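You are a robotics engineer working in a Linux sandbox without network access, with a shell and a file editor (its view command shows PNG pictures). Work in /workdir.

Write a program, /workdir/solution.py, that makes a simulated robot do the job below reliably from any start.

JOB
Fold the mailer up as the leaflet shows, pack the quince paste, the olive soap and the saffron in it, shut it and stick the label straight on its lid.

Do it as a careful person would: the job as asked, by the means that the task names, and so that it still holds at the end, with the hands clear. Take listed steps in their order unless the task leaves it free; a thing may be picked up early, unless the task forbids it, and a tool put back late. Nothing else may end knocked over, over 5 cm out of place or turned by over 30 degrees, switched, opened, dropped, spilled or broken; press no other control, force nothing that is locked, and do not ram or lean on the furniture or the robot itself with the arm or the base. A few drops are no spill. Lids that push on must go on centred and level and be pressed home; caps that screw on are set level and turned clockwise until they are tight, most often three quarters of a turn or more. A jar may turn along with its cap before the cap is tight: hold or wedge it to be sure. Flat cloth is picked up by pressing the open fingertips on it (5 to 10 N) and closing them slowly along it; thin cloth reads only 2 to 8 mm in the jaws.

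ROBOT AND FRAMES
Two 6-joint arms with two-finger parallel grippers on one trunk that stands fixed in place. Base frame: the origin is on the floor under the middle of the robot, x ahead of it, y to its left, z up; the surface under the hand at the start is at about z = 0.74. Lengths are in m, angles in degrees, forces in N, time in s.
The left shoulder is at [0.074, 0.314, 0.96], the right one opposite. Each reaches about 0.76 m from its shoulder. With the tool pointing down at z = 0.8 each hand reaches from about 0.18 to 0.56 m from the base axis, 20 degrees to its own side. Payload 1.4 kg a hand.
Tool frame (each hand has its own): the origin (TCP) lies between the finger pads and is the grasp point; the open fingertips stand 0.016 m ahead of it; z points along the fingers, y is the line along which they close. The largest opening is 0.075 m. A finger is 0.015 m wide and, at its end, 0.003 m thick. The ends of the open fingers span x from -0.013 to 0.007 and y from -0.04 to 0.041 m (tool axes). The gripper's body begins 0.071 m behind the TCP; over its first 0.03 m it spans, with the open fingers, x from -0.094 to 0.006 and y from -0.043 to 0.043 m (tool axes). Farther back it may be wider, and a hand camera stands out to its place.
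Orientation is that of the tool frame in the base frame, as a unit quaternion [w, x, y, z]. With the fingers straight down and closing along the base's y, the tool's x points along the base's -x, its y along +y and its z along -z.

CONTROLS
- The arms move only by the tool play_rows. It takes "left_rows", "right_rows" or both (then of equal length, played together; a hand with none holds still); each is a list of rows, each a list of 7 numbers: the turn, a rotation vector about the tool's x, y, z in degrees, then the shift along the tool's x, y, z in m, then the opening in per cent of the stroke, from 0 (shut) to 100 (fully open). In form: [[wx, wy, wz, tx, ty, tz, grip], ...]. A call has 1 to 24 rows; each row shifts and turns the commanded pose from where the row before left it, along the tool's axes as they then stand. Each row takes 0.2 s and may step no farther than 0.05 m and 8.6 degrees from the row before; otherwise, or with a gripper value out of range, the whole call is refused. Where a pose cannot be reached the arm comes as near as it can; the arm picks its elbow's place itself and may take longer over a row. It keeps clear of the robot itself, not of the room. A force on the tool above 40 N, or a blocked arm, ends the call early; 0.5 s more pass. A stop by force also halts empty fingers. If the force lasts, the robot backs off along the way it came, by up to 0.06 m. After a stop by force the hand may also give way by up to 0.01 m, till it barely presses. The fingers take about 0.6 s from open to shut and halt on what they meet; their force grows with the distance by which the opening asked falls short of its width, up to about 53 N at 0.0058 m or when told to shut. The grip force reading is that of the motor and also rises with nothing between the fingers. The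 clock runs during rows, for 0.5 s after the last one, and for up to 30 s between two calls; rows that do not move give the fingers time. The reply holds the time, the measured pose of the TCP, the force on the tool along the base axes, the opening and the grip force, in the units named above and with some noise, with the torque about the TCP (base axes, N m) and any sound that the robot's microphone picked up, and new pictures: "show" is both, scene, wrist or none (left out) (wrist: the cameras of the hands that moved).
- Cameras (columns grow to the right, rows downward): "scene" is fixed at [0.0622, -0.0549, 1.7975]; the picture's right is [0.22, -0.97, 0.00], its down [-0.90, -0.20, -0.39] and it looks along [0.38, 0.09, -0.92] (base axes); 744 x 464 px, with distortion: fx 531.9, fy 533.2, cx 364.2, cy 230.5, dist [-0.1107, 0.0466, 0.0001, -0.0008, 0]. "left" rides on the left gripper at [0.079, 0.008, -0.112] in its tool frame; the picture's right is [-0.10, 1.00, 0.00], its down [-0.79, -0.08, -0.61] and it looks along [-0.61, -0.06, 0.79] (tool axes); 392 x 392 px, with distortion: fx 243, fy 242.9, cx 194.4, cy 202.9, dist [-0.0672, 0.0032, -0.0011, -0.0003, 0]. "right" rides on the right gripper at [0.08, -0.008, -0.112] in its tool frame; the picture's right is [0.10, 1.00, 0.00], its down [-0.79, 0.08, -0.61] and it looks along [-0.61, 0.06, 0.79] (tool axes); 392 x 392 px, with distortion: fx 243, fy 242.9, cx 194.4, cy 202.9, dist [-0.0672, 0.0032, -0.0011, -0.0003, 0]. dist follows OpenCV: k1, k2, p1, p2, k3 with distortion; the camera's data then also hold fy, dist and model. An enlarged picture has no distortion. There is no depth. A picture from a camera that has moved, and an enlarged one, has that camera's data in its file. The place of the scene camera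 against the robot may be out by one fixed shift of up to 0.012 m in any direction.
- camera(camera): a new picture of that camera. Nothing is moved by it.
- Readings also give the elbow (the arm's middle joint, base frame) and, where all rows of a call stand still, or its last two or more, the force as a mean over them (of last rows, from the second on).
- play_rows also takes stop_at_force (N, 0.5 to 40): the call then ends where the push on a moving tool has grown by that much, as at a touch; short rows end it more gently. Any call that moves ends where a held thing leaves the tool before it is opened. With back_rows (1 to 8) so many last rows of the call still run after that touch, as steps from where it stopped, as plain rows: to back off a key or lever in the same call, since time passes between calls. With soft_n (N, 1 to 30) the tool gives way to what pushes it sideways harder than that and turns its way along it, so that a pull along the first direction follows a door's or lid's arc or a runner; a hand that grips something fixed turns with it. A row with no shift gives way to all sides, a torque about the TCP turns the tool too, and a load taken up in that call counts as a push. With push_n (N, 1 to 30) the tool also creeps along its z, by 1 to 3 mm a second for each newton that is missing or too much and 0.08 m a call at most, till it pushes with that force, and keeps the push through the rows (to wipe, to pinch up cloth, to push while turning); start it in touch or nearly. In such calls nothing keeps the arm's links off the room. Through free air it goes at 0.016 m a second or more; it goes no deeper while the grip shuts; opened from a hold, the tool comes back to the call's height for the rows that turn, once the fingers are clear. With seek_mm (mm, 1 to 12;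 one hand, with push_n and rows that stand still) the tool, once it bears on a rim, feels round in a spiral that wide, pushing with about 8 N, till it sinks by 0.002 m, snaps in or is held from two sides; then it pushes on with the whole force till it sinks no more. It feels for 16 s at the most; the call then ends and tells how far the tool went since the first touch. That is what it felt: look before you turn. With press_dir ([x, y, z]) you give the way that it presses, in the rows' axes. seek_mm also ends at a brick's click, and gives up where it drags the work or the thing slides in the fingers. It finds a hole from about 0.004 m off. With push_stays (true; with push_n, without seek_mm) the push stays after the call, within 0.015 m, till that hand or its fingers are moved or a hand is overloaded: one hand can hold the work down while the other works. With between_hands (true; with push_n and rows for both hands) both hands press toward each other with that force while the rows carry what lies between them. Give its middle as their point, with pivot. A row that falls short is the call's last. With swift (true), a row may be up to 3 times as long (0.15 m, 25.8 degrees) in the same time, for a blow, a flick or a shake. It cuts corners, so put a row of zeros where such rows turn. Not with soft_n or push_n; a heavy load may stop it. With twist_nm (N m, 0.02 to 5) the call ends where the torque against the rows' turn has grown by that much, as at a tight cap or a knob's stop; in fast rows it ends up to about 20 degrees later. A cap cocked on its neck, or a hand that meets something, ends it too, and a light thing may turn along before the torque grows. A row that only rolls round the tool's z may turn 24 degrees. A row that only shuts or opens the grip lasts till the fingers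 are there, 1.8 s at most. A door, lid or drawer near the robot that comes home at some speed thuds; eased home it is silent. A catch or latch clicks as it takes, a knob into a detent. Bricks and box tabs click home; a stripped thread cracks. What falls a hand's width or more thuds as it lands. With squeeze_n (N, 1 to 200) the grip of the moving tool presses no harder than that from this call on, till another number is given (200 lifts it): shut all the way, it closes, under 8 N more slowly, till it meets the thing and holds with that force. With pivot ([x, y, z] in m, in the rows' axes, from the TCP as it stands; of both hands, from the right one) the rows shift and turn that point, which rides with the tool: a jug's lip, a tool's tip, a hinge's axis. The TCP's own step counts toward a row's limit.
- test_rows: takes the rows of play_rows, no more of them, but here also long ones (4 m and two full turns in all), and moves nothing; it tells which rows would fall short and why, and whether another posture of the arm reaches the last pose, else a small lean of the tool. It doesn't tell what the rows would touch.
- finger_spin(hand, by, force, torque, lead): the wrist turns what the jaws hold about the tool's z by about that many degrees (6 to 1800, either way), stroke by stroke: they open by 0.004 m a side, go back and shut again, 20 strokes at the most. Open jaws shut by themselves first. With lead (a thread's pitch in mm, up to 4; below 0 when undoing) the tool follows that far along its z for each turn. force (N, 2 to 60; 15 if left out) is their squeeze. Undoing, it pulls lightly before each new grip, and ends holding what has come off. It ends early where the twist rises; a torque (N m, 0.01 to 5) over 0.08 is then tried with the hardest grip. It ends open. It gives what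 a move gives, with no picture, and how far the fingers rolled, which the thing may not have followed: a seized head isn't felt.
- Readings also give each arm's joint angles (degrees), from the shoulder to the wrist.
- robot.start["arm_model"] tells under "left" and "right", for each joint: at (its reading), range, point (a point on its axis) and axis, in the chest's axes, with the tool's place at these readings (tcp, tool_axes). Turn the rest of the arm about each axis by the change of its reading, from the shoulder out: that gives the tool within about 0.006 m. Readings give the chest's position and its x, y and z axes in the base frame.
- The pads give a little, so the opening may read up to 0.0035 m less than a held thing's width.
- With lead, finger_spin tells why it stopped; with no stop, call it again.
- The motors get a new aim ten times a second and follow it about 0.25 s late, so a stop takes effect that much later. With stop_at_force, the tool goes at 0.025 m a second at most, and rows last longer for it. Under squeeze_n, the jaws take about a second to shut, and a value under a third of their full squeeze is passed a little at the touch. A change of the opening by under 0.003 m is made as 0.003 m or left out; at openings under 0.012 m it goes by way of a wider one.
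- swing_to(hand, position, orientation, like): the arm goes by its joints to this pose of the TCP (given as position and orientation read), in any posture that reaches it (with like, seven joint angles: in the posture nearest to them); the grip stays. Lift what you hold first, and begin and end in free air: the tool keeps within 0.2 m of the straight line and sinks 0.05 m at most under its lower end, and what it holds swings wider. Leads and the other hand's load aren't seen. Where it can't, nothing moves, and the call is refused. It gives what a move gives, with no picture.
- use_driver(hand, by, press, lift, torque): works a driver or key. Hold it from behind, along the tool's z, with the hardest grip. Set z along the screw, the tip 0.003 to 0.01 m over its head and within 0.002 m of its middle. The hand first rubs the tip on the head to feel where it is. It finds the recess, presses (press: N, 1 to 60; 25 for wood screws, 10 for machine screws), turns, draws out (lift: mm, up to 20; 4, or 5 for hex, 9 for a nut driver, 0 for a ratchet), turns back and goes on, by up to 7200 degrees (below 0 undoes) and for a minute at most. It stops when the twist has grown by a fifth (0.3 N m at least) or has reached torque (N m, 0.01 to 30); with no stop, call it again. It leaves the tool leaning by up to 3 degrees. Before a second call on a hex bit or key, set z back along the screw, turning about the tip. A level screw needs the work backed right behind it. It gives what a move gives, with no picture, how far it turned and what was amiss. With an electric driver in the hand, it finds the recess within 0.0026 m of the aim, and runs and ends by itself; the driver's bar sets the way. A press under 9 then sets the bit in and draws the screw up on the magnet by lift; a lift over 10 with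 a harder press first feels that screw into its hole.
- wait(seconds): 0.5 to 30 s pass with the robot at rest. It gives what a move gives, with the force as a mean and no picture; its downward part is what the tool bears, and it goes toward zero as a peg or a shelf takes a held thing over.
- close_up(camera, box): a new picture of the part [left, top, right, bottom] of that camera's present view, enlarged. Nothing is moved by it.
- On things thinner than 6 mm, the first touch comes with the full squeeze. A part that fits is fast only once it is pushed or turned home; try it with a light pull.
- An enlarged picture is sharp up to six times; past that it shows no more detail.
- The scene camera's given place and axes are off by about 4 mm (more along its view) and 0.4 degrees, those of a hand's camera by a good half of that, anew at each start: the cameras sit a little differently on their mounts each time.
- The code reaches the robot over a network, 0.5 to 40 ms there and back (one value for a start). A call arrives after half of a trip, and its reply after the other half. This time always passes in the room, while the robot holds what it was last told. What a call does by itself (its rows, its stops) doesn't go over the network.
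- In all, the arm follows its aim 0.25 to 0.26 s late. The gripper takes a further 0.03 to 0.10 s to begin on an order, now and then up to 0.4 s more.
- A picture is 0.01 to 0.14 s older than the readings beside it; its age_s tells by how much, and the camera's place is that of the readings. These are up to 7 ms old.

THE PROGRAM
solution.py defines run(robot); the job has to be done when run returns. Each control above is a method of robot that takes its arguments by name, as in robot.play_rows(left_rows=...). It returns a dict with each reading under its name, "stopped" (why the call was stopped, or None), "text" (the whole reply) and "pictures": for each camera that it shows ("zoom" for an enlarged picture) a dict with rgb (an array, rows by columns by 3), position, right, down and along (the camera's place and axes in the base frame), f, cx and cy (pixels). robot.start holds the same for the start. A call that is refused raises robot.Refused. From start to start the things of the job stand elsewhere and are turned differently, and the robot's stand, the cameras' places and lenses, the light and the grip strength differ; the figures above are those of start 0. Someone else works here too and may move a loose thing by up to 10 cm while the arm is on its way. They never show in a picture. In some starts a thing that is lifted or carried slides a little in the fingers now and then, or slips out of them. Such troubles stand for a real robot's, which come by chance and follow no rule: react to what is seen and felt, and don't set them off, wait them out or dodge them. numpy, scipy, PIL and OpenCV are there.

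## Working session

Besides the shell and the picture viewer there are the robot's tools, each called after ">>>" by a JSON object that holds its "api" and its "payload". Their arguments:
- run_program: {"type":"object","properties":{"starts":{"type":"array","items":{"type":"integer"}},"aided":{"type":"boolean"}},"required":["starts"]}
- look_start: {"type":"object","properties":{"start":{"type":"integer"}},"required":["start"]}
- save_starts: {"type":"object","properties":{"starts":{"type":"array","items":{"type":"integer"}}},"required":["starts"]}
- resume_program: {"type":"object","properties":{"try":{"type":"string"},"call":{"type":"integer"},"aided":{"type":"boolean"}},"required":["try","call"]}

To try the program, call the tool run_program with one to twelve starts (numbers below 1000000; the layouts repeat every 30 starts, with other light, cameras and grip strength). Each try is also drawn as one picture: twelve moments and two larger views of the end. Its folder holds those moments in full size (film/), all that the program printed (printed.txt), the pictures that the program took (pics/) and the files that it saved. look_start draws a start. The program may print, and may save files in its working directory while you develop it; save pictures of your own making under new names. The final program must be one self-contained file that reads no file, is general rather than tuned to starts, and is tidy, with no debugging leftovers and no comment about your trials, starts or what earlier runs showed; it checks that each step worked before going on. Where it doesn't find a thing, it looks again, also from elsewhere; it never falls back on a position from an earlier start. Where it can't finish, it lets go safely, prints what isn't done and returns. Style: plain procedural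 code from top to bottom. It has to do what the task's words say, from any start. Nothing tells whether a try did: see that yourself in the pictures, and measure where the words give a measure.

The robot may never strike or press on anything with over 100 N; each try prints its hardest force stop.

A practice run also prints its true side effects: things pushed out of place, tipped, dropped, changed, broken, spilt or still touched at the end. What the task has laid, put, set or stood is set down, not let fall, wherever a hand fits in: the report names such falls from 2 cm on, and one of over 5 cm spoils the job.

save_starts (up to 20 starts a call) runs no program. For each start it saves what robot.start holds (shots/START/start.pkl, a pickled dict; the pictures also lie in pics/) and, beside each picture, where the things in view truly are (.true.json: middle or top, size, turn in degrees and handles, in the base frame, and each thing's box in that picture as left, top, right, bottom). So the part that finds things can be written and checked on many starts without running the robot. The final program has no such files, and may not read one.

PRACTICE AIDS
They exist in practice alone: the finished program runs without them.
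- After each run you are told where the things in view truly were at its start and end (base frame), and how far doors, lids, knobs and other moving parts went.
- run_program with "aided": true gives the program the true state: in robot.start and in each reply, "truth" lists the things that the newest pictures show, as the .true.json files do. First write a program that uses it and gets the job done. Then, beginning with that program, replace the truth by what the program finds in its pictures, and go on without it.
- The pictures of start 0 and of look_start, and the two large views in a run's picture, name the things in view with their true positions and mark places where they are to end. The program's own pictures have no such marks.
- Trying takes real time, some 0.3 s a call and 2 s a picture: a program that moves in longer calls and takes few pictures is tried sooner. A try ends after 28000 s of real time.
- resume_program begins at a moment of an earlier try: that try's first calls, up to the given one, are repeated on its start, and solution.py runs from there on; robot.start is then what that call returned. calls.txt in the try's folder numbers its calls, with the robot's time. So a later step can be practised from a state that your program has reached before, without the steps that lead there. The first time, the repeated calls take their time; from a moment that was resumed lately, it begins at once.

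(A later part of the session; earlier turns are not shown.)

```bash
cd /workdir && cat src/3_vision.py src/4_fit.py
```

```text
# ---------------------------------------------------------------- pictures

def project(pic, points):
    d = np.asarray(points, float) - pic["position"]
    z = np.maximum(d @ pic["along"], 1e-3)
    x, y = d @ pic["right"] / z, d @ pic["down"] / z
    if "dist" in pic:
        k1, k2, p1, p2, k3 = pic["dist"]
        r2 = np.minimum(x * x + y * y, 2.5)
        k = 1 + r2 * (k1 + r2 * (k2 + r2 * k3))
        x, y = x * k + 2 * p1 * x * y + p2 * (r2 + 2 * x * x), y * k + p1 * (r2 + 2 * y * y) + 2 * p2 * x * y
    return np.stack([pic["cx"] + pic["f"] * x, pic["cy"] + pic.get("fy", pic["f"]) * y], -1)


def small_move(x):
    return frame(Rotation.from_rotvec(x[:3]).as_matrix(), x[3:6])


def camera_frame(pic):
    axes = np.column_stack([pic["right"], pic["down"], pic["along"]])
    return frame(Rotation.from_matrix(axes).as_matrix(), pic["position"])


def placed(pic, C):
    return {**pic, "right": C[:3, 0], "down": C[:3, 1], "along": C[:3, 2], "position": C[:3, 3]}


def snapshot(camera, box=None):
    """A new picture with its log colours, its camera put where the calibration says it stands."""
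    if box is None:
        pause(1)
        pic = call("camera", camera=camera)["pictures"][camera]
    else:
        pic = call("close_up", camera=camera, box=[float(v) for v in box])["pictures"]["zoom"]
    pic = {**pic, "log": np.log(cv2.GaussianBlur(np.float32(pic["rgb"]), (0, 0), 0.7) + 4), "camera": camera}
    if camera == "scene":
        return placed(pic, S["scene"]["correction"] @ camera_frame(pic))
    pic.update(read=read_joints(camera), mount=np.linalg.inv(read_pose(camera) @ TIP) @ camera_frame(pic))
    return placed(pic, pose(camera) @ pic["mount"] @ small_move(S[camera]["errors"][9:]))


def scene_of(points, margin=0.02):
    """An enlarged scene picture that holds these points."""
    whole = placed(S["scene"], S["scene"]["correction"] @ camera_frame(S["scene"]))
    px = project(whole, points)
    size = np.array(whole["rgb"].shape[1::-1], float)
    half = size / 2 * np.clip(((np.ptp(px, axis=0) + 2 * margin * whole["f"]) / size).max(), 1 / 6, 1)
    middle = np.clip((px.min(0) + px.max(0)) / 2, half, size - half)
    return snapshot("scene", np.r_[middle - half, middle + half])


def sample(image, px):
    px = np.asarray(px, np.float32)
    rows = px.reshape(-1, px.shape[-2], 2)
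    values = cv2.remap(image, rows[..., 0], rows[..., 1], cv2.INTER_LINEAR, borderValue=(np.nan,) * 3)
    return values.reshape(px.shape[:-1] + image.shape[2:])


def from_above(pic, centre, half, z, cell):
    """Log colours of the plane z on a square grid whose columns run along x and rows along y, and that grid."""
    ticks = np.arange(-half, half + cell / 2, cell)
    x, y = np.meshgrid(centre[0] + ticks, centre[1] + ticks)
    grid = np.stack([x, y, np.full_like(x, z)], -1)
    ahead = (grid - pic["position"]) @ pic["along"] > 0.02
    return np.where(ahead[..., None], sample(pic["log"], project(pic, grid)), np.nan), grid


def warmth(log):
    """Near zero on the robot and on paper, more on the card, most on the wood."""
    return log[..., 0] - log[..., 2]


def viewing(hand, target, lean=(0.1, 0.0), roll=0, distance=0.39):
    """A pose from which the hand's camera sees the target; lean is along and across the arm's line."""
    out = np.r_[target[:2], 0] - shoulder(hand)
    along = lean[0] + max(0.0, 2.6 * (np.linalg.norm(out) - 0.42))
    R = tool_axes(along * unit(out) + lean[1] * SIGN[hand] * np.cross(UP, unit(out)) - UP,
                  rot(UP, SIGN[hand] * roll) @ -out)
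    return frame(R, target - R @ (np.array([0.08, 0, -0.128]) + distance * np.array([-0.4, 0, 0.92])))


# ---------------------------------------------------------------- the flat blank, and calibrating on it

FINGERTIPS = np.array([(0.006, 0.0393, -0.0003), (0.006, -0.0393, -0.0003)])
ARM_PRIOR = np.r_[[3.0] * 6, [0.015] * 3, [0.004] * 3, 0.0015, 0.0015, 0.0025]
VIEWS = [((0.1, 0.0), 0), ((0.35, 0.4), 60), ((0.45, 0.0), -70), ((0.1, 0.5), 15), ((0.5, -0.1), 75), ((0.3, 0.3), -40)]


def match_blank(pic, centre, reach, yaws, cell=0.004):
    """The flat blank's likeliest pose within reach of centre (or None), and the card's warmth."""
    log, grid = from_above(pic, centre, 0.32 + reach, TABLE + CARD, cell)
    warm = warmth(log)
    lit = np.nan_to_num(log[..., 0]) > np.percentile(pic["log"][..., 0], 75) - 1.0
    counts, edges = np.histogram(warm[lit], np.arange(-0.5, 2.5, 0.02))
    counts = cv2.GaussianBlur(np.float32(counts)[None], (0, 0), 2)[0]
    peaks = [edges[i] + 0.01 for i in range(len(counts))
             if counts[i] == counts[max(i - 5, 0):i + 6].max() > 0.04 * counts.max()]
    best, found = 0.0, (None, None)
    for card in peaks:
        like = np.where(lit, np.exp(-((warm - card) / 0.13) ** 2), 0)
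        wood = np.where(lit, np.clip((warm - card - 0.12) / 0.12, 0, 1), 0)
        for yaw in yaws if wood.sum() > 0.1 * lit.sum() else ():
            inside = blank_mask(yaw, 0.32, cell)
            ring = cv2.dilate(inside, np.ones((13, 13), np.uint8)) - inside
            score = cv2.matchTemplate(np.float32(like - wood), np.float32(inside) - ring, cv2.TM_CCORR)
            _, peak, _, (col, row) = cv2.minMaxLoc(score / (inside.sum() + ring.sum()))
            if peak > best:
                best, found = peak, (level(*grid[row + len(ring) // 2, col + len(ring) // 2, :2], yaw), card)
    return found


def outline_edges(pic, M, card, span):
    """Where the blank's cut edge shows within span pixels of its place: points, pixel normals and pixels."""
    px = project(pic, apply(M, OUTLINE))
    along = project(pic, apply(M, OUTLINE + 0.001 * np.cross(UP, OUTWARD))) - px
    normal = along[:, ::-1] * [-1, 1] / (np.linalg.norm(along, axis=1)[:, None] + 1e-9)
    steps = np.arange(-span - 2, span + 2.01, 0.5)
    log = sample(pic["log"], px[:, None] + steps[None, :, None] * normal[:, None])
    warm, lit = warmth(log), log[..., 0] > np.percentile(pic["log"][..., 0], 75) - 1.0
    like = np.exp(-((warm - card) / 0.16) ** 2) * lit
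    score = np.nan_to_num(np.clip(like[:, :-6] - like[:, 6:], 0, 1) * (warm[:, 6:] > warm[:, :-6]) * lit[:, 6:])
    weight = score ** 4 * (np.abs(np.arange(score.shape[1]) - score.argmax(1)[:, None]) < 5)
    offset = weight @ steps[3:-3] / (weight.sum(1) + 1e-9)
    seen = (score.max(1) > 0.4) & ((apply(M, OUTLINE) - pic["position"]) @ pic["along"] > 0.05)
    return OUTLINE[seen], normal[seen], (px + offset[:, None] * normal)[seen]


def misfit(pic, M, edges):
    points, normal, px = edges
    return ((project(pic, apply(M, points)) - px) * normal).sum(1)


def fit_blank(pic, M, card, spans, tilt):
    """The blank's pose refined on its outline, or None; the camera's attitude may be out by `tilt` radians."""
    x, prior = np.zeros(6), np.array([tilt, tilt, 0.2, 0.05, 0.05, 0.2 * tilt])
    for span in spans:
        edges = outline_edges(pic, M @ small_move(x), card, span)
        if len(edges[0]) < 40:
            return None
        x = least_squares(lambda x: np.r_[misfit(pic, M @ small_move(x), edges), x / prior], x,
                          loss="cauchy", f_scale=max(span / 6, 0.6), x_scale=prior).x
    M = M @ small_move(x)
    shown = sample(pic["log"], project(pic, apply(M, OUTLINE)))[:, 0] > np.percentile(pic["log"][..., 0], 75) - 0.8
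    return M if (np.abs(misfit(pic, M, edges)) < 1.2).sum() > 0.6 * max(shown.sum(), 80) else None


def spot_blank(tilt):
    """The flat blank's pose as the scene camera shows it; an arm that may hide it is moved."""
    table = np.array([(x, y, TABLE) for x in (0.15, 0.78) for y in (-0.3, 0.45)])
    for height in (0.0, 0.1, -0.1):
        if height:
            fly("left", *(raised(parked(hand), height) for hand in HANDS), hold=1)
        M, card = match_blank(scene_of(table, 0), (0.43, 0.08), 0.24, range(0, 360, 6))
        seen = None if M is None else fit_blank(scene_of(apply(M, OUTLINE)), M, card, (16, 8, 4, 3), tilt)
        if seen is not None:
            return seen
    raise Trouble("the flat mailer is not to be seen")


def find_blank():
    """Looks for the flat blank and tells whether it lies where it was thought to."""
    before, seen = S["M"], spot_blank(0.002)
    S["M"] = level(*seen[:2, 3], yaw_of(seen))
    return np.all(np.less(apart(before, S["M"]), (0.002, 0.7)))


def fingertip_pixels(pictures, expected):
    """The open fingers' ends in a hand's pictures, where they alone stay dark; None if they aren't clear."""
    grey = np.float32(np.percentile([pic["rgb"][..., 0] for pic in pictures], 75, axis=0))
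    found = []
    for u, v in expected:
        patch = cv2.resize(cv2.getRectSubPix(grey, (41, 41), (float(u), float(v) + 6)), None, fx=4, fy=4)
        dark, light = np.percentile(patch, [5, 70])
        _, parts = cv2.connectedComponents(np.uint8(patch < (dark + light) / 2))
        rows, cols = np.nonzero(parts == np.bincount(parts[-1], minlength=2)[1:].argmax() + 1)
        if light < 1.8 * dark or not len(rows) or rows.min() == 0:
            return None
        found.append((u + (cols[rows < rows.min() + 12].mean() - 81.5) / 4, v + 6 + (rows.min() - 81.5) / 4))
    return np.array(found)


def calibrate(hand):
    """Fits the arm's errors to its sightings of the blank, and tells how badly each of them agrees."""
    arm, first = S[hand], S[hand]["sightings"][0][0]
    tips = fingertip_pixels([s[0] for s in arm["sightings"]], project(placed(first, first["mount"]), FINGERTIPS))
    flexed = [pic["read"] + FLEX * torques(hand, pic["read"], NO_FORCE, 1.0) for pic, _, _ in arm["sightings"]]

    def residuals(x):
        out = [x / ARM_PRIOR]
        for q, (pic, seen, M) in zip(flexed, arm["sightings"]):
            C = shift(x[6:9]) @ chain(hand, q + x[:6])[0] @ TIP @ pic["mount"] @ small_move(x[9:])
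            D = np.linalg.inv(M) @ C @ np.linalg.inv(camera_frame(pic)) @ seen
            out += [D[:3, 3] / 0.001, rotvec(D[:3, :3]) / 0.25]
        if tips is not None:
            out.append(np.ravel(project(placed(first, first["mount"] @ small_move(x[9:])), FINGERTIPS) - tips) / 0.7)
        return np.concatenate(out)
    fit = least_squares(residuals, arm["errors"], x_scale=ARM_PRIOR)
    arm.update(aim=arm["aim"] + fit.x[:6] - arm["errors"][:6], errors=fit.x)
    return np.abs(fit.fun[15:15 + 6 * len(flexed)]).reshape(-1, 6).max(1)


def sight(hand, views):
    """Calibrates an arm on views of the flat blank; views of a blank that has moved meanwhile are taken again."""
    sightings, kept = S[hand]["sightings"], len(S[hand]["sightings"])
    for _ in range(3):
        for lean, roll in views:
            T = viewing(hand, apply(S["M"], 0.03 * Y), lean, roll)
            if best_joints(hand, T)[1] > 1:
                continue
            fly(hand, T, gap=STROKE)
            pic = snapshot(hand)
            M, card = match_blank(pic, S["M"][:2, 3], 0.06, yaw_of(S["M"]) + np.arange(-9, 10, 3))
            seen = None if M is None else fit_blank(pic, M, card, (24, 16, 10, 6, 3, 3), 0.08)
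            if seen is not None:
                sightings.append((pic, seen, S["M"]))
                calibrate(hand)
        fly(hand, parked(hand), hold=1)
        if not find_blank():
            del sightings[kept:]
        elif len(sightings) >= kept + 2:
            break
        else:
            views = VIEWS
    require(len(sightings) >= 2, f"the {hand} camera doesn't show the mailer")
    while (misses := calibrate(hand)).max() > 5 and len(sightings) > 2:
        sightings.pop(misses.argmax())


def survey():
    """Takes the flat blank for the measure of all things: the scene camera and both arms are set by it."""
    park()
    seen = spot_blank(0.01)
    S["M"] = level(*seen[:2, 3], yaw_of(seen))
    S["scene"]["correction"] = S["M"] @ np.linalg.inv(seen)
    for hand in HANDS:
        sight(hand, VIEWS[:3])


# ---------------------------------------------------------------- the cartons and the label

HEIGHTS = {**dict.fromkeys(CARTONS, TABLE), "label": TABLE + 0.075}
FEEDER = shift([0, 0.041, -0.075])


def ramp(value, low, high):
    return np.clip((np.nan_to_num(value, nan=low) - low) / (high - low), 0, 1)


def likeness(name, log, pic):
    """How much these log colours look like the thing's, from 0 to 1."""
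    wood = pic["log"][::4, ::4][warmth(pic["log"][::4, ::4]) > 0.55]
    wood = np.median(wood, axis=0) if len(wood) else np.array([5.0, 4.65, 4.2])
    red, yellow, light = log[..., 0] - log[..., 1], log[..., 1] - log[..., 2], log[..., 0] - wood[0]
    if name == "quince paste":
        return ramp(yellow - wood[1] + wood[2], 0.15, 0.3) * ramp(red, 0.2, 0.3) * ramp(light, -0.9, -0.6)
    if name == "olive soap":
        return ramp(yellow - red, 0.3, 0.45) * ramp(-red, -0.1, 0.0) * ramp(light, -1.8, -1.4)
    if name == "saffron":
        return ramp(red - yellow, 0.1, 0.3) * ramp(red, 0.5, 0.65) * ramp(light, -1.4, -1.0)
    grey = ramp(-warmth(log), -0.4, -0.25)
    return grey * (ramp(light, -0.1, 0.15) if name == "label" else ramp(-light, 0.1, 0.4))


def filled(shape, px):
    """A mask of the pixels' convex hull."""
    return cv2.fillConvexPoly(np.zeros(shape, np.uint8), cv2.convexHull(np.int32(np.clip(px, -4e3, 4e3) * 16)), 1, shift=4)


def climb(score, x, steps, rounds):
    """Raises score(x) by trying each number up and down by its step, and halves the steps `rounds` times."""
    x, best = np.array(x, float), score(x)
    for scale in 0.5 ** np.arange(rounds):
        for _ in range(8):
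            before = best
            for move in np.vstack([np.diag(steps), -np.diag(steps)]) * scale:
                if (value := score(x + move)) > best:
                    x, best = x + move, value
            if best == before:
                break
    return x, best


def stances(name):
    """The thing's length, width and height as it lies flat and, for a carton, as it stands on a side or an end."""
    a, b, c = SIZES[name]
    return [(a, b, c), (a, c, b), (b, c, a)] if name in CARTONS else [(a, b, c)]


def match_thing(name, pic, centre, reach, cell=0.003):
    """The thing's likeliest pose within reach of centre, or None."""
    log, grid = from_above(pic, centre, reach + 0.12, HEIGHTS[name] + 0.8 * SIZES[name][2], cell)
    like = cv2.morphologyEx(np.float32(likeness(name, log, pic)), cv2.MORPH_CLOSE, np.ones((3, 3)))
    best, found, n = 0.25, None, round(0.12 / cell)
    for yaw in range(0, 360 if name == "label" else 180, 12):
        def mask(thing, T=np.eye(4)):
            return filled((2 * n + 1,) * 2, apply(level(0, 0, yaw) @ T, corners(SIZES[thing]))[:, :2] / cell + n)
        inside = mask(name)
        ring = cv2.dilate(inside, np.ones((11, 11), np.uint8)) - cv2.dilate(inside, np.ones((5, 5), np.uint8))
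        score = cv2.matchTemplate(like, np.float32(inside / inside.sum() - 1.5 * ring / ring.sum()), cv2.TM_CCORR)
        if name == "label":
            dark = mask("feeder", FEEDER) * (1 - inside) - 0.3 * ring * (1 - mask("feeder", FEEDER))
            dark = np.float32(dark / np.maximum(dark, 0).sum())
            score *= cv2.matchTemplate(np.float32(likeness("feeder", log, pic)), dark, cv2.TM_CCORR).clip(0)
        _, peak, _, (col, row) = cv2.minMaxLoc(score)
        if peak > best:
            best, found = peak, level(*grid[row + n, col + n, :2], yaw, HEIGHTS[name])
    return found


def fit_thing(name, pic, T, least=0.75):
    """The thing's pose and stance refined on its colour, or None if less than that share of it shows."""
    width = int(np.ptp(project(pic, apply(T, corners(SIZES[name]))), axis=0).max() / 10) | 1
    like = cv2.morphologyEx(np.float32(likeness(name, pic["log"], pic)), cv2.MORPH_CLOSE, np.ones((width, width)))

    def pixels(x, size):
        return project(pic, apply(T @ level(*x, 0), corners(size)))

    def cover(x, size):
        mask = filled(like.shape, pixels(x, size))
        return (cv2.mean(like, mask)[0] - 0.45) * cv2.countNonZero(mask) * (1 if size == SIZES[name] else 0.92)
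    fits = [(*climb(lambda x: cover(x, size), (0, 0, turn), (0.004, 0.004, 5), 5), size) for size in stances(name)
            for turn in ((0,) if size == SIZES[name] else (0, 90))]
    x, _, size = max(fits, key=lambda fit: fit[1])
    px = pixels(x, size)
    whole = np.all((px > -2) & (px < np.add(like.shape[::-1], 2)))
    return (T @ level(*x, 0), size) if whole and cv2.mean(like, filled(like.shape, px))[0] > least else None


def look_with(hand, name, centre, reach):
    """The thing's pose and stance as the hand's camera shows them, or None; a glimpse of it earns a closer look."""
    seen = None
    for _ in range(2):
        views = [viewing(hand, np.r_[centre, TABLE], roll=roll) for roll in (0, 70)]
        view = next((T for T in views if fits(hand, T, STROKE)), None)
        if view is None:
            break
        fly(hand, view, gap=STROKE)
        pic = snapshot(hand)
        T = match_thing(name, pic, centre, reach)
        seen = None if T is None else fit_thing(name, pic, T)
        if seen or T is None:
            break
        centre, reach = T[:2, 3], 0.06
    fly(hand, parked(hand), hold=1)
    return seen


def find(name):
    """Finds a carton or the label with the scene camera, or else with the hands' cameras."""
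    centre, reach = (0.47, 0.08), 0.56
    T = match_thing(name, scene_of(apply(shift([*centre, TABLE]), corners([2 * reach, 2 * reach, 0.08])), 0), centre, reach)
    seen = None if T is None else fit_thing(name, scene_of(apply(T, corners(SIZES[name])), 0.04), T)
    if seen and seen[1] != SIZES[name]:
        seen = look_with(nearer_hand(T), name, T[:2, 3], 0.05) or seen
    stations = [(0.38, 0.44), (0.56, 0.36), (0.3, 0.22), (0.3, -0.1), (0.55, -0.15), (0.4, -0.28)]
    known = [S["things"][name][0][:2, 3]] if name in S["things"] else []
    for centre in known + stations[::1 if name in CARTONS[:2] else -1]:
        seen = seen or look_with("left" if centre[1] > 0.05 else "right", name, centre, 0.28)
    require(seen, f"the {name} is not to be seen")
    S["things"][name] = seen
    if name == "label":
        S["things"]["feeder"] = seen[0] @ FEEDER, SIZES["feeder"]
    return seen[0]


def find_leaflet():
    """Points on the table where the white leaflet begins, beyond the place of work."""
    pic = scene_of(apply(shift([0.7, 0.15, TABLE]), corners([0.3, 0.7, 0])), 0)
    log, grid = from_above(pic, (0.9, 0.15), 0.32, TABLE, 0.008)
    white = cv2.morphologyEx(np.uint8(likeness("label", log, pic) > 0.3), cv2.MORPH_OPEN, np.ones((2, 2)))
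    return grid[(white > 0) & (grid[..., 0] < 0.8) & (grid[..., 1] > -0.05)]


def see(creases={}):
    pass
```

```bash
cd /workdir && cat src/6_fold.py
```

```text
# ---------------------------------------------------------------- laying the blank out

WORK_PLACE = level(0.41, 0.10, 0)
ROOM = cv2.distanceTransform(1 - blank_mask(0, 0.4, 0.002), cv2.DIST_L2, 5) * 0.002
FINGERS = np.array([(x, y, -d) for d in np.arange(0, 0.07, 0.002) for x in np.linspace(0.006, -0.008 - 0.67 * d, 5)
                    for y in np.array([-1, 1]) * np.interp(d, [0, 0.03, 0.07], [0.003, 0.007, 0.022])])


def next_place(obstacles):
    """Where one stroke should take the blank: on towards the work place, and clear of the obstacles."""
    def cost(goal):
        cells = [apply(np.linalg.inv(M), obstacles)[:, 1::-1] / 0.002 + 200 for M in between(S["M"], goal, 5)]
        room = np.array([ROOM[tuple(np.int32(np.clip(c, 0, 400)).T)].min() for c in cells])
        distance, angle = apart(goal, WORK_PLACE)
        return 4 * np.maximum(0.02 - room, 0).sum() + distance * np.interp(angle, [10, 40], [1, 0.4]) + 0.003 * angle
    yaw = yaw_of(S["M"])
    turns = np.clip(-yaw, -48, 48) * np.array([1, 0.6, 0.3, 0])
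    goals = [level(x, y, yaw + turn) for x in np.arange(0.32, 0.48, 0.015) for y in np.arange(0.0, 0.21, 0.02)
             for turn in turns]
    return min((goal for goal in goals if apart(S["M"], goal)[0] < 0.13), key=cost)


def drag(goal, force=8):
    """Slides and turns the blank with one fingertip of each hand pressed on it."""
    start, turn = S["M"], yaw_of(np.linalg.inv(S["M"]) @ goal)
    ahead, down, ways = np.clip(0.38 - min(start[0, 3], goal[0, 3]), 0, 0.05), [], []
    for hand in HANDS:
        spot = start[:3, :3].T @ rot(UP, 12 - turn / 2) @ [ahead, -0.095 * SIGN[hand], CARD / 2]
        points = np.array([apply(M, spot) for M in [start, *between(start, goal, 8)]])
        out = (points - shoulder(hand)) * [1, 1, 0]
        lean = max(0.1, 3 * (np.linalg.norm(out, axis=1).max() - 0.44))
        R = tool_axes(lean * unit(out.mean(0)) + 0.1 * SIGN[hand] * Y - UP, -X)
        down.append(resting(frame(R, points[0])))
        ways.append([(resting(frame(R, b)), force * (0.55 * start[:3, :3].T @ unit(b - a) - UP))
                     for a, b in zip(points, points[1:])])
    fly("left", *(raised(T, 0.04) for T in down), gap=0.0)
    go("left", *([T, (T, -force * UP)] for T in down))
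    go("left", *ways, step=0.012, hold=2)
    go("left", *([aimed(hand), raised(aimed(hand), 0.04)] for hand in HANDS), step=0.02)
    park()


def lay_out():
    """Brings the blank to the work place, its lid to the left, and refines the arms' calibration there."""
    obstacles = np.vstack([find_leaflet(), *(rim(*thing) for thing in S["things"].values())])
    find_blank()
    for _ in range(14):
        goal = next_place(obstacles)
        if np.all(np.less(apart(S["M"], goal), (0.015, 8))):
            break
        drag(goal)
        if find_blank() and np.all(np.less(apart(S["M"], WORK_PLACE), (0.03, 10))):
            break
    require(np.all(np.less(apart(S["M"], WORK_PLACE), (0.035, 10))), "the blank can't be brought to the work place")
    for hand in HANDS:
        sight(hand, VIEWS[3:])


# ---------------------------------------------------------------- the front and back walls

def home(hand):
    s = SIGN[hand]
    return frame(tool_axes([0.15, 0.3 * s, -1], -X), [0.32, 0.06 - 0.3 * s, 0.93])


def press(hand, spot, pointing, force, via=(0, -0.02, 0.06), camera=-X):
    """Holds the card down with the shut fingers."""
    T = resting(at(spot, pointing, camera))
    fly(hand, shifted(T, via), gap=0.0)
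    go(hand, [raised(T, 0.01), T, (raised(T, -0.001), -force * UP)], step=0.015)


def unpress(hand, via=(0, -0.02, 0.07)):
    T = aimed(hand)
    go(hand, [T, raised(T, 0.012), shifted(T, via)], step=0.025)


def against(name, angles, spot, R):
    """The pose in which the shut fingers just touch the panel's outer face at spot, and the way into that face."""
    F = panel_frames({**S["angles"], **angles})[name]
    points = FINGERS @ (F[:3, :3].T @ R).T + [*spot, 0]
    depth = max(p[2] for p in points if within(name, p)) + CARD / 2
    return S["M"] @ frame(R, apply(F, [*spot, -depth])), F[:3, 2]


def sweep(name, spot, keys, axes, step=8):
    """A way that pushes a panel round its crease; each key is its angle, the force and what `axes` takes."""
    keys, way = np.array(keys, float), []
    for a, b in zip(keys, keys[1:]):
        for angle, force, *attitude in np.linspace(a, b, int(abs(b[0] - a[0]) / step) + 2)[bool(way):]:
            T, inward = against(name, {name: angle}, spot, axes(*attitude))
            way.append((T, force * inward))
    return way


def break_crease(name, along, length, hand="left", angle=55):
    """Lifts a flat flap: one finger pins its crease, the other grips its edge, and the hand rolls over."""
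    _, point, axis, _ = PANELS[name]
    out, crease = np.cross(UP, axis), point + along * X
    pointing, arm = -UP - 0.05 * out, S[hand]
    inner = -np.sign(tool_axes(pointing, -X)[:, 1] @ out)

    def astride(gap, height):
        return finger(at(crease + (gap / 2 - 0.0005) * out + height * UP, pointing, -X), x=-0.001)

    def rolled(degrees):
        load = np.interp(degrees, [20, 45], [1, 0.55]) * (-22 * UP - out)
        return turned(astride(length, 0), crease - 0.002 * out, axis, degrees), load
    wide = min(length + 0.011, STROKE)
    fly(hand, astride(wide - 0.007, 0.03), gap=wide)
    arm["contact"] = np.array([-0.001, 0, 0])
    low = astride(wide - 0.007, 0)
    go(hand, [raised(low, 0.007), raised(low, 0.003), low, (low, -UP), (low, -12 * UP)])
    arm["contact"] = np.array([-0.001, inner * length / 4, 0])
    go(hand, (astride(length, 0), -14 * UP), gap=0.0, squeeze_n=8, hold=2)
    go(hand, rolled(0), squeeze_n=12, hold=2)
    arm["contact"] = np.array([-0.001, inner * (length / 2 + 0.002), 0])
    go(hand, [rolled(b) for b in (0, 3, 6, 9, 12, 14)])
    go(hand, [rolled(b) for b in (14, 14, 17, 20, 23, 26, 30, *np.linspace(35, angle, 4))], squeeze_n=18, hold=3)
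    go(hand, turned(astride(length + 0.008, 0.003), crease, axis, angle), gap=STROKE, squeeze_n=200, hold=1)
    arm["contact"] = np.zeros(3)
    fly(hand, [turned(astride(length + 0.008, 0.05), crease, axis, angle / 2), parked(hand)], hold=1)


def fold(name, usual, least, action, tries=3):
    """Repeats the action till the crease is seen to rest at the least angle; `usual` is where it is looked for."""
    for _ in range(tries):
        action()
        see({name: usual})
        if S["angles"][name] >= least:
            return
    raise Trouble(f"the {name} doesn't stay folded")


def lift_flaps():
    """Leaves the front wall and the tuck flap standing off the table, so that a finger can get under them."""
    fold("front", 22, 15, lambda: break_crease("front", -0.045, 0.0643), tries=5)
    fold("tuck", 20, 14, lambda: break_crease("tuck", 0.0, 0.0589), tries=5)


def behind_back(radius, angle, force, inward=0.0, steep=0.55):
    """The left fingers at this radius and angle from the back wall's crease, pushing round it."""
    r = rot(X, angle) @ Y
    return at([0.02, 0.054, 0] + radius * r, [0.4, -0.75, -steep], -X), force * np.cross(X, r) - inward * r


def tuck_grip(back, tuck, radius=0.033):
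    """The left hand's pose that pinches the tuck flap from its free edge while the lid lies in line with the back wall."""
    F = panel_frames({"back": back, "tuck": tuck})["tuck"]
    return S["M"] @ F @ frame(tool_axes([0.5, -0.87, 0], -X), [-0.015, 0.2237 + radius, 0])


def pinch_tuck():
    """Tells whether the left hand has got the tuck flap."""
    end = tuck_grip(0, 30)
    way = [frame(end[:3, :3], tuck_grip(0, S["angles"]["tuck"], radius)[:3, 3]) for radius in (0.095, 0.07, 0.052)]
    fly("left", raised(way[0], 0.015), gap=0.026)
    go("left", [way[0], way[1], (way[2], NO_FORCE, 0.026), (end, NO_FORCE, 0.018)], hold=1)
    go("left", end, gap=0.0, squeeze_n=200, hold=1)
    if opening("left") > 0.001:
        return True
    go("left", [(end, NO_FORCE, 0.02), way[1], raised(way[0], 0.04)], step=0.015)
    return False


def raise_back():
    """Draws the tuck flap up and pulls the lid taut by it, so that only the back wall's crease gives."""
    def drawn(angle, pull=0.0, bend=0.0, gap=0.0):
        r = rot(X, angle) @ Y
        return tuck_grip(angle, np.interp(angle, [0, 60], [30, 5])), pull * r + bend * np.cross(X, r), gap
    press("right", (-0.02, 0.025, CARD / 2), [0.15, 0.4, -0.9], 20)
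    require(pinch_tuck(), "the tuck flap can't be gripped")
    go("left", [drawn(0, 3), drawn(4, 5, 0.5), *(drawn(angle, 5, 1.7) for angle in range(12, 105, 10))],
       (aimed("right"), -20 * UP - 2 * Y), step=0.016, hold=3)
    go("left", [drawn(90, 1, 0.7), drawn(75, 0, 0.3), drawn(55)], step=0.025)
    go("left", [drawn(55, gap=0.02)] * 2 + [backed(drawn(55)[0], 0.045)], step=0.02)
    fly("left", behind_back(0.25, 33, 0, 0, 0.4)[0], gap=0.0)
    go("left", [behind_back(0.14, 28, 0, 0, 0.3), behind_back(0.054, 36, 0, 0, 0.3)], step=0.025)
    unpress("right", (0, -0.03, 0.02))


def crease_back():
    """Bends the back wall far over, so that it springs back to upright."""
    press("right", (-0.04, -0.03, CARD / 2), [0.45, 0.7, -0.63], 14, (0, -0.005, 0.02))
    go("left", [behind_back(*key) for key in ((0.054, 80, 2.5, 1, 0.4), (0.054, 100, 4.5, 1, 0.55), (0.055, 115, 4.5, 1, 0.8),
                                              (0.055, 125, 4.5, 1, 0.8), (0.055, 132, 4.5, 1, 0.8))])
    go("left", [behind_back(0.057, 138, 8, 1, 0.8), behind_back(0.057, 147, 16, -2, 0.9)], (aimed("right"), -6 * UP),
       step=0.004, hold=3)
    for force in (20, 24, 28):
        go("left", behind_back(0.057, 150, force, -3, 0.9), hold=5)
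        if fingertip("left")[2] < 0.027:
            break
    pause(4)
    go("left", [behind_back(0.055, angle, force, 0, 0.7)
                for angle, force in ((140, 4), (125, 2), (110, 1), (95, 0), (80, 0), (70, 0))], step=0.012)
    go("left", backed(aimed("left"), 0.08), step=0.03)
    unpress("right")
    fly("left", at([-0.1, 0.2, 0.27], [0.5, -0.2, -0.8], -X), home("right"), hold=1)


def fold_back_wall():
    raise_back()
    crease_back()
    see({"back": 82, "lid": 0, "tuck": 25})
    require(S["angles"]["back"] > 65, "the back wall doesn't stay up")


def push_front_wall(top=148):
    """Holds the floor down and bends the front wall far over, so that it springs back to upright."""
    def way(keys, step=8):
        return sweep("front", (0.05, -0.108), keys, lambda y, z: tool_axes([0.1, y, z], -X), step)
    start, steep, flat = S["angles"]["front"], (0.57, -0.82), (0.75, -0.66)
    fly("left", at([-0.1, -0.01, 0.24], [0.5, 0, -0.8], -X))
    press("left", (-0.035, 0.018, CARD / 2), [0.4, 0.08, -0.85], 22)
    rising = way([(start, 0, *steep), (start + 20, 3.5, *steep), (max(70, start + 30), 4.5, *steep), (133, 4.5, *flat)], 6)
    fly("right", shifted(rising[0][0], [0, -0.015, 0.05]), gap=0.0)
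    go("right", [shifted(rising[0][0], -0.014 * Y), rising[0][0]], step=0.012)
    go("right", rising)
    go("right", way([(133, 4.5, *flat), (140, 9, *flat), (top, 18, *flat)], 4), (aimed("left"), -10 * UP), hold=3)
    pause(3)
    go("right", way([(top, 14, *flat), (138, 4, *flat), (100, 0, *flat), (65, 0, *flat)], 15), step=0.012)
    go("right", backed(aimed("right"), 0.07), step=0.03)
    unpress("left", (0, -0.02, 0.1))
    fly("left", at([-0.13, -0.01, 0.26], [0.5, 0, -0.8], -X), home("right"), hold=1)


def fold_front_wall():
    fold("front", 84, 68, push_front_wall, tries=2)


# ---------------------------------------------------------------- holding and carrying the mailer

def standby(hand):
    s = SIGN[hand]
    return at([0.24 * s, -0.07, 0.15], [-0.4 * s, 0.15, -1], -Y)


def pinch(hand, x=0.055, lean=0.6, wall=88, height=0.036):
    """Takes hold of the front wall, which the hand will keep at the angle `wall` once the mailer is set down."""
    s = SIGN[hand]

    def grip(angle):
        return panel_frames({"front": angle})["front"] @ frame(tool_axes([-s * lean, 1, 0], s * X), [s * x, -0.054 - height, 0])
    loose = grip(S["angles"]["front"])
    fly(hand, shifted(S["M"] @ loose, [0, -0.007, 0.06]), gap=0.034)
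    go(hand, S["M"] @ loose, step=0.015)
    go(hand, S["M"] @ loose, gap=0.0, squeeze_n=200, hold=1)
    S["held"], S["angles"]["front"] = (hand, loose, grip(wall)), wall


def follow():
    """Takes the mailer's pose from the hand that holds it."""
    hand, _, firm = S["held"]
    T = pose(hand)
    yaw = yaw_of(T @ np.linalg.inv(firm))
    S["M"] = level(*(T[:3, 3] - rot(UP, yaw) @ firm[:3, 3])[:2], yaw)


def carry(goal, rise=0.01):
    """Carries the mailer just clear of the table and holds it down at the goal."""
    hand, loose, firm = S["held"]
    way = [raised(M @ loose, rise) for M in [S["M"], *between(S["M"], goal, 8)]]
    go(hand, [aimed(hand), *way, goal @ loose, (goal @ firm, -8 * UP)], step=0.015, turn=6, hold=1)
    follow()


def let_go():
    hand, _, firm = S["held"]
    go(hand, S["M"] @ firm)
    go(hand, aimed(hand), gap=0.019, hold=1)
    go(hand, backed(aimed(hand), 0.06), step=0.025)
    S["held"] = None


def hand_over(hand, goal, **grip):
    """Lets the mailer go, looks where it stands, takes it with this hand and sets it down at the goal."""
    if S["held"]:
        holder = S["held"][0]
        let_go()
        fly(holder, standby(holder), hold=1)
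    see({"front": S["angles"]["front"]})
    pinch(hand, **grip)
    carry(goal)


# ---------------------------------------------------------------- the ears and the side walls

def leaning(s, outward, back, camera):
    """Tool axes for the mailer's side s: the hand leans outward and to the back; camera is that one's bearing."""
    mirror = np.array([s, 1, 1])
    return tool_axes(-mirror * [*np.tan(np.radians([outward, back])), 1], mirror * (rot(UP, camera) @ X))


def push_ear(hand, wall, top=155):
    """Bends an ear far in, so that it springs back to square."""
    s, name = SIGN[hand], f"{hand} {wall} ear"
    start = S["angles"][name]
    if wall == "back":
        spot, last = (0.131 * s, 0.072), (33, -40, 265)
        keys = [(20, 2, 44, -10, 285), (45, 2.3, 42, -28, 270), (75, 2.3, 38, -40, 255), (top, 2.3, *last)]
        first = (44, 0, 285) if start < 10 else keys[1][2:]
    else:
        spot, last = (0.127 * s, -0.087), (34, -7, 330)
        keys, first = [(20, 2, *last), (90, 2.3, *last), (top - 5, 2.3, *last)], last
    keys = [(start - 18, 0, *first), (start, 0, *first), *(key for key in keys if key[0] > start + 10)]
    way = sweep(name, spot, keys, lambda *attitude: leaning(s, *attitude))
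    fly(hand, shifted(backed(way[0][0], 0.04), [0.02 * s, 0, 0.03]), gap=0.0)
    go(hand, way[0][0], step=0.02)
    go(hand, way, step=0.01)
    pause(2)
    go(hand, sweep(name, spot, [keys[-1], (110, 0.5, *last), (65, 0, *last)], lambda *attitude: leaning(s, *attitude), 15),
       step=0.015)
    go(hand, backed(aimed(hand), 0.06), step=0.03)
    fly(hand, standby(hand), hold=1)
    follow()


def fold_ears(hand):
    see({"back": S["angles"]["back"], "lid": S["angles"]["lid"], f"{hand} back ear": -25, f"{hand} front ear": -20})
    for wall in ("back", "front"):
        fold(f"{hand} {wall} ear", 82, 68, lambda: push_ear(hand, wall), tries=2)


def stand_back_wall_up(hand):
    """Draws the lid forward by its wing; the back wall has to be upright for a side to close over its ear."""
    s = SIGN[hand]
    way = [against(f"{hand} wing", {"back": angle, "lid": -10}, (0.127 * s, 0.178), leaning(s, 55, -15, 290))[0]
           for angle in (62, 70, 78, 84, 90)]
    fly(hand, shifted(way[0], [0.035 * s, 0, 0.02]), gap=0.0)
    go(hand, way, step=0.015, hold=1)
    go(hand, [way[1], shifted(way[1], [0.035 * s, 0, 0.02])], step=0.012)


def roll_side(hand):
    """Tips the mailer to get under its side flap, pushes that up, and rolls it in over the ears with open jaws."""
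    s, (holder, loose, firm) = SIGN[hand], S["held"]

    def tip(x, z, lean, force=(0, 0), gap=0.0, y=-0.008):
        R = leaning(s, lean, np.interp(lean, [15, 45], [-26, -15]), np.interp(lean, [40, 48], [270, 290]))
        T = finger(S["M"] @ frame(R, [s * x, y, z]), y=-np.sign(R[0, 1]) * s * gap / 2)
        return T, np.array([s * force[0], 0, force[1]]), gap

    def circling(centre, radius, angle, lean, force, gap=0.0, back=0.0):
        c, d = cos_sin(angle)
        return tip(centre[0] + radius * c, centre[1] + radius * d, lean, (-force * d - back, force * c), gap)

    def rolled(angle, lean, back=4):
        radius = np.interp(angle, [160, 220], [0.04, 0.046])
        gap = (0.008 - radius * cos_sin(angle)[0]) / cos_sin(lean)[0]
        return circling((0.088, 0.067), radius, angle, lean, 4, min(gap, STROKE), back)

    def tipped(angle):
        return turned(S["M"] @ firm, -0.093 * s * X, -s * Y, angle), -6 * UP
    fly(hand, tip(0.24, 0.046, 48, y=-0.022)[0], gap=0.0)
    go(holder, [tipped(angle) for angle in (0, 5, 10, 16)], step=0.015, hold=1)
    go(hand, tip(0.198, 0.042, 48, y=-0.015), step=0.015)
    go(hand, [tip(0.194, 0.046, 48, (0, 0.5)), tip(0.192, 0.05, 48, (0, 1)), tip(0.19, 0.053, 48, (-0.5, 1.2)),
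              tip(0.187, 0.055, 48, (-0.5, 1.2))],
       [tipped(11), tipped(7), tipped(3), (S["M"] @ firm, s * X - 10 * UP)], step=0.003)
    follow()
    rising = [circling((0.093, 0), 0.104, angle, lean, 1.2, gap)
              for angle, lean, gap in ((38, 48, 0), (50, 48, 0), (62, 48, 0), (72, 47, 0.03), (82, 45, 0.06), (92, 44, STROKE))]
    over = [circling((0.089, 0.067), 0.04, angle, 44, force, STROKE) for angle, force in ((105, 2), (120, 3), (135, 3.5), (150, 4))]
    go(hand, rising + over, (S["M"] @ firm, 2 * s * X - 11 * UP), step=0.006, feel=hand)
    go(hand, [rolled(*key) for key in ((162, 44, 1), (174, 42, 2), (186, 38, 3), (198, 31), (210, 24), (222, 16), (235, 8, 3))],
       step=0.005)


def latch_side(hand):
    """Shuts the jaws on the rolled side bit by bit, till its tabs slide over the floor and click into their slots."""
    s = SIGN[hand]

    def jaws(z, force, gap):
        return S["M"] @ frame(leaning(s, 0, -26, 270), [s * (0.0947 - gap / 2), -0.008, z]), -s * X - force * UP, gap
    go(hand, jaws(0.014, 2, 0.037), (aimed(OTHER[hand]), -12 * UP), step=0.004, hold=1, squeeze_n=200)
    pause(3)
    shutting = np.arange(0.0305, 0.011, -0.0031)
    for force, gap in [*((-0.5, g) for g in shutting), *((5, g + 0.0015) for g in shutting[:1:-1]),
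                       *((2, g + 0.0015) for g in shutting[3:])]:
        if "click" in go(hand, jaws(0.015, force, gap), hold=1):
            break
    free = jaws(0.017, 0, 0.011)[0]
    go(hand, [(free, NO_FORCE, 0.026)] * 3 + [raised(free, 0.075)], step=0.025)
    fly(hand, standby(hand), hold=1)


def fold_side(hand):
    stand_back_wall_up(hand)
    roll_side(hand)
    latch_side(hand)
    follow()
    S["angles"].update({"back": 90, f"{hand} front ear": 90, f"{hand} back ear": 90, f"{hand} top": 80, f"{hand} inner": 100})
    see({f"{hand} outer": 90, "lid": -8})
    require(S["angles"][f"{hand} outer"] > 82, f"the {hand} side doesn't stay up")


def fold_right_side():
    pinch("left", 0.045, 0.35)
    carry(level(0.42, 0.15, -98))
    hand_over("left", level(0.42, 0.15, -98))
    fold_ears("right")
    fold_side("right")


def fold_left_side():
    hand_over("right", level(0.42, 0.11, -86), x=0.045, wall=90)
    fold_ears("left")
    fold_side("left")
```

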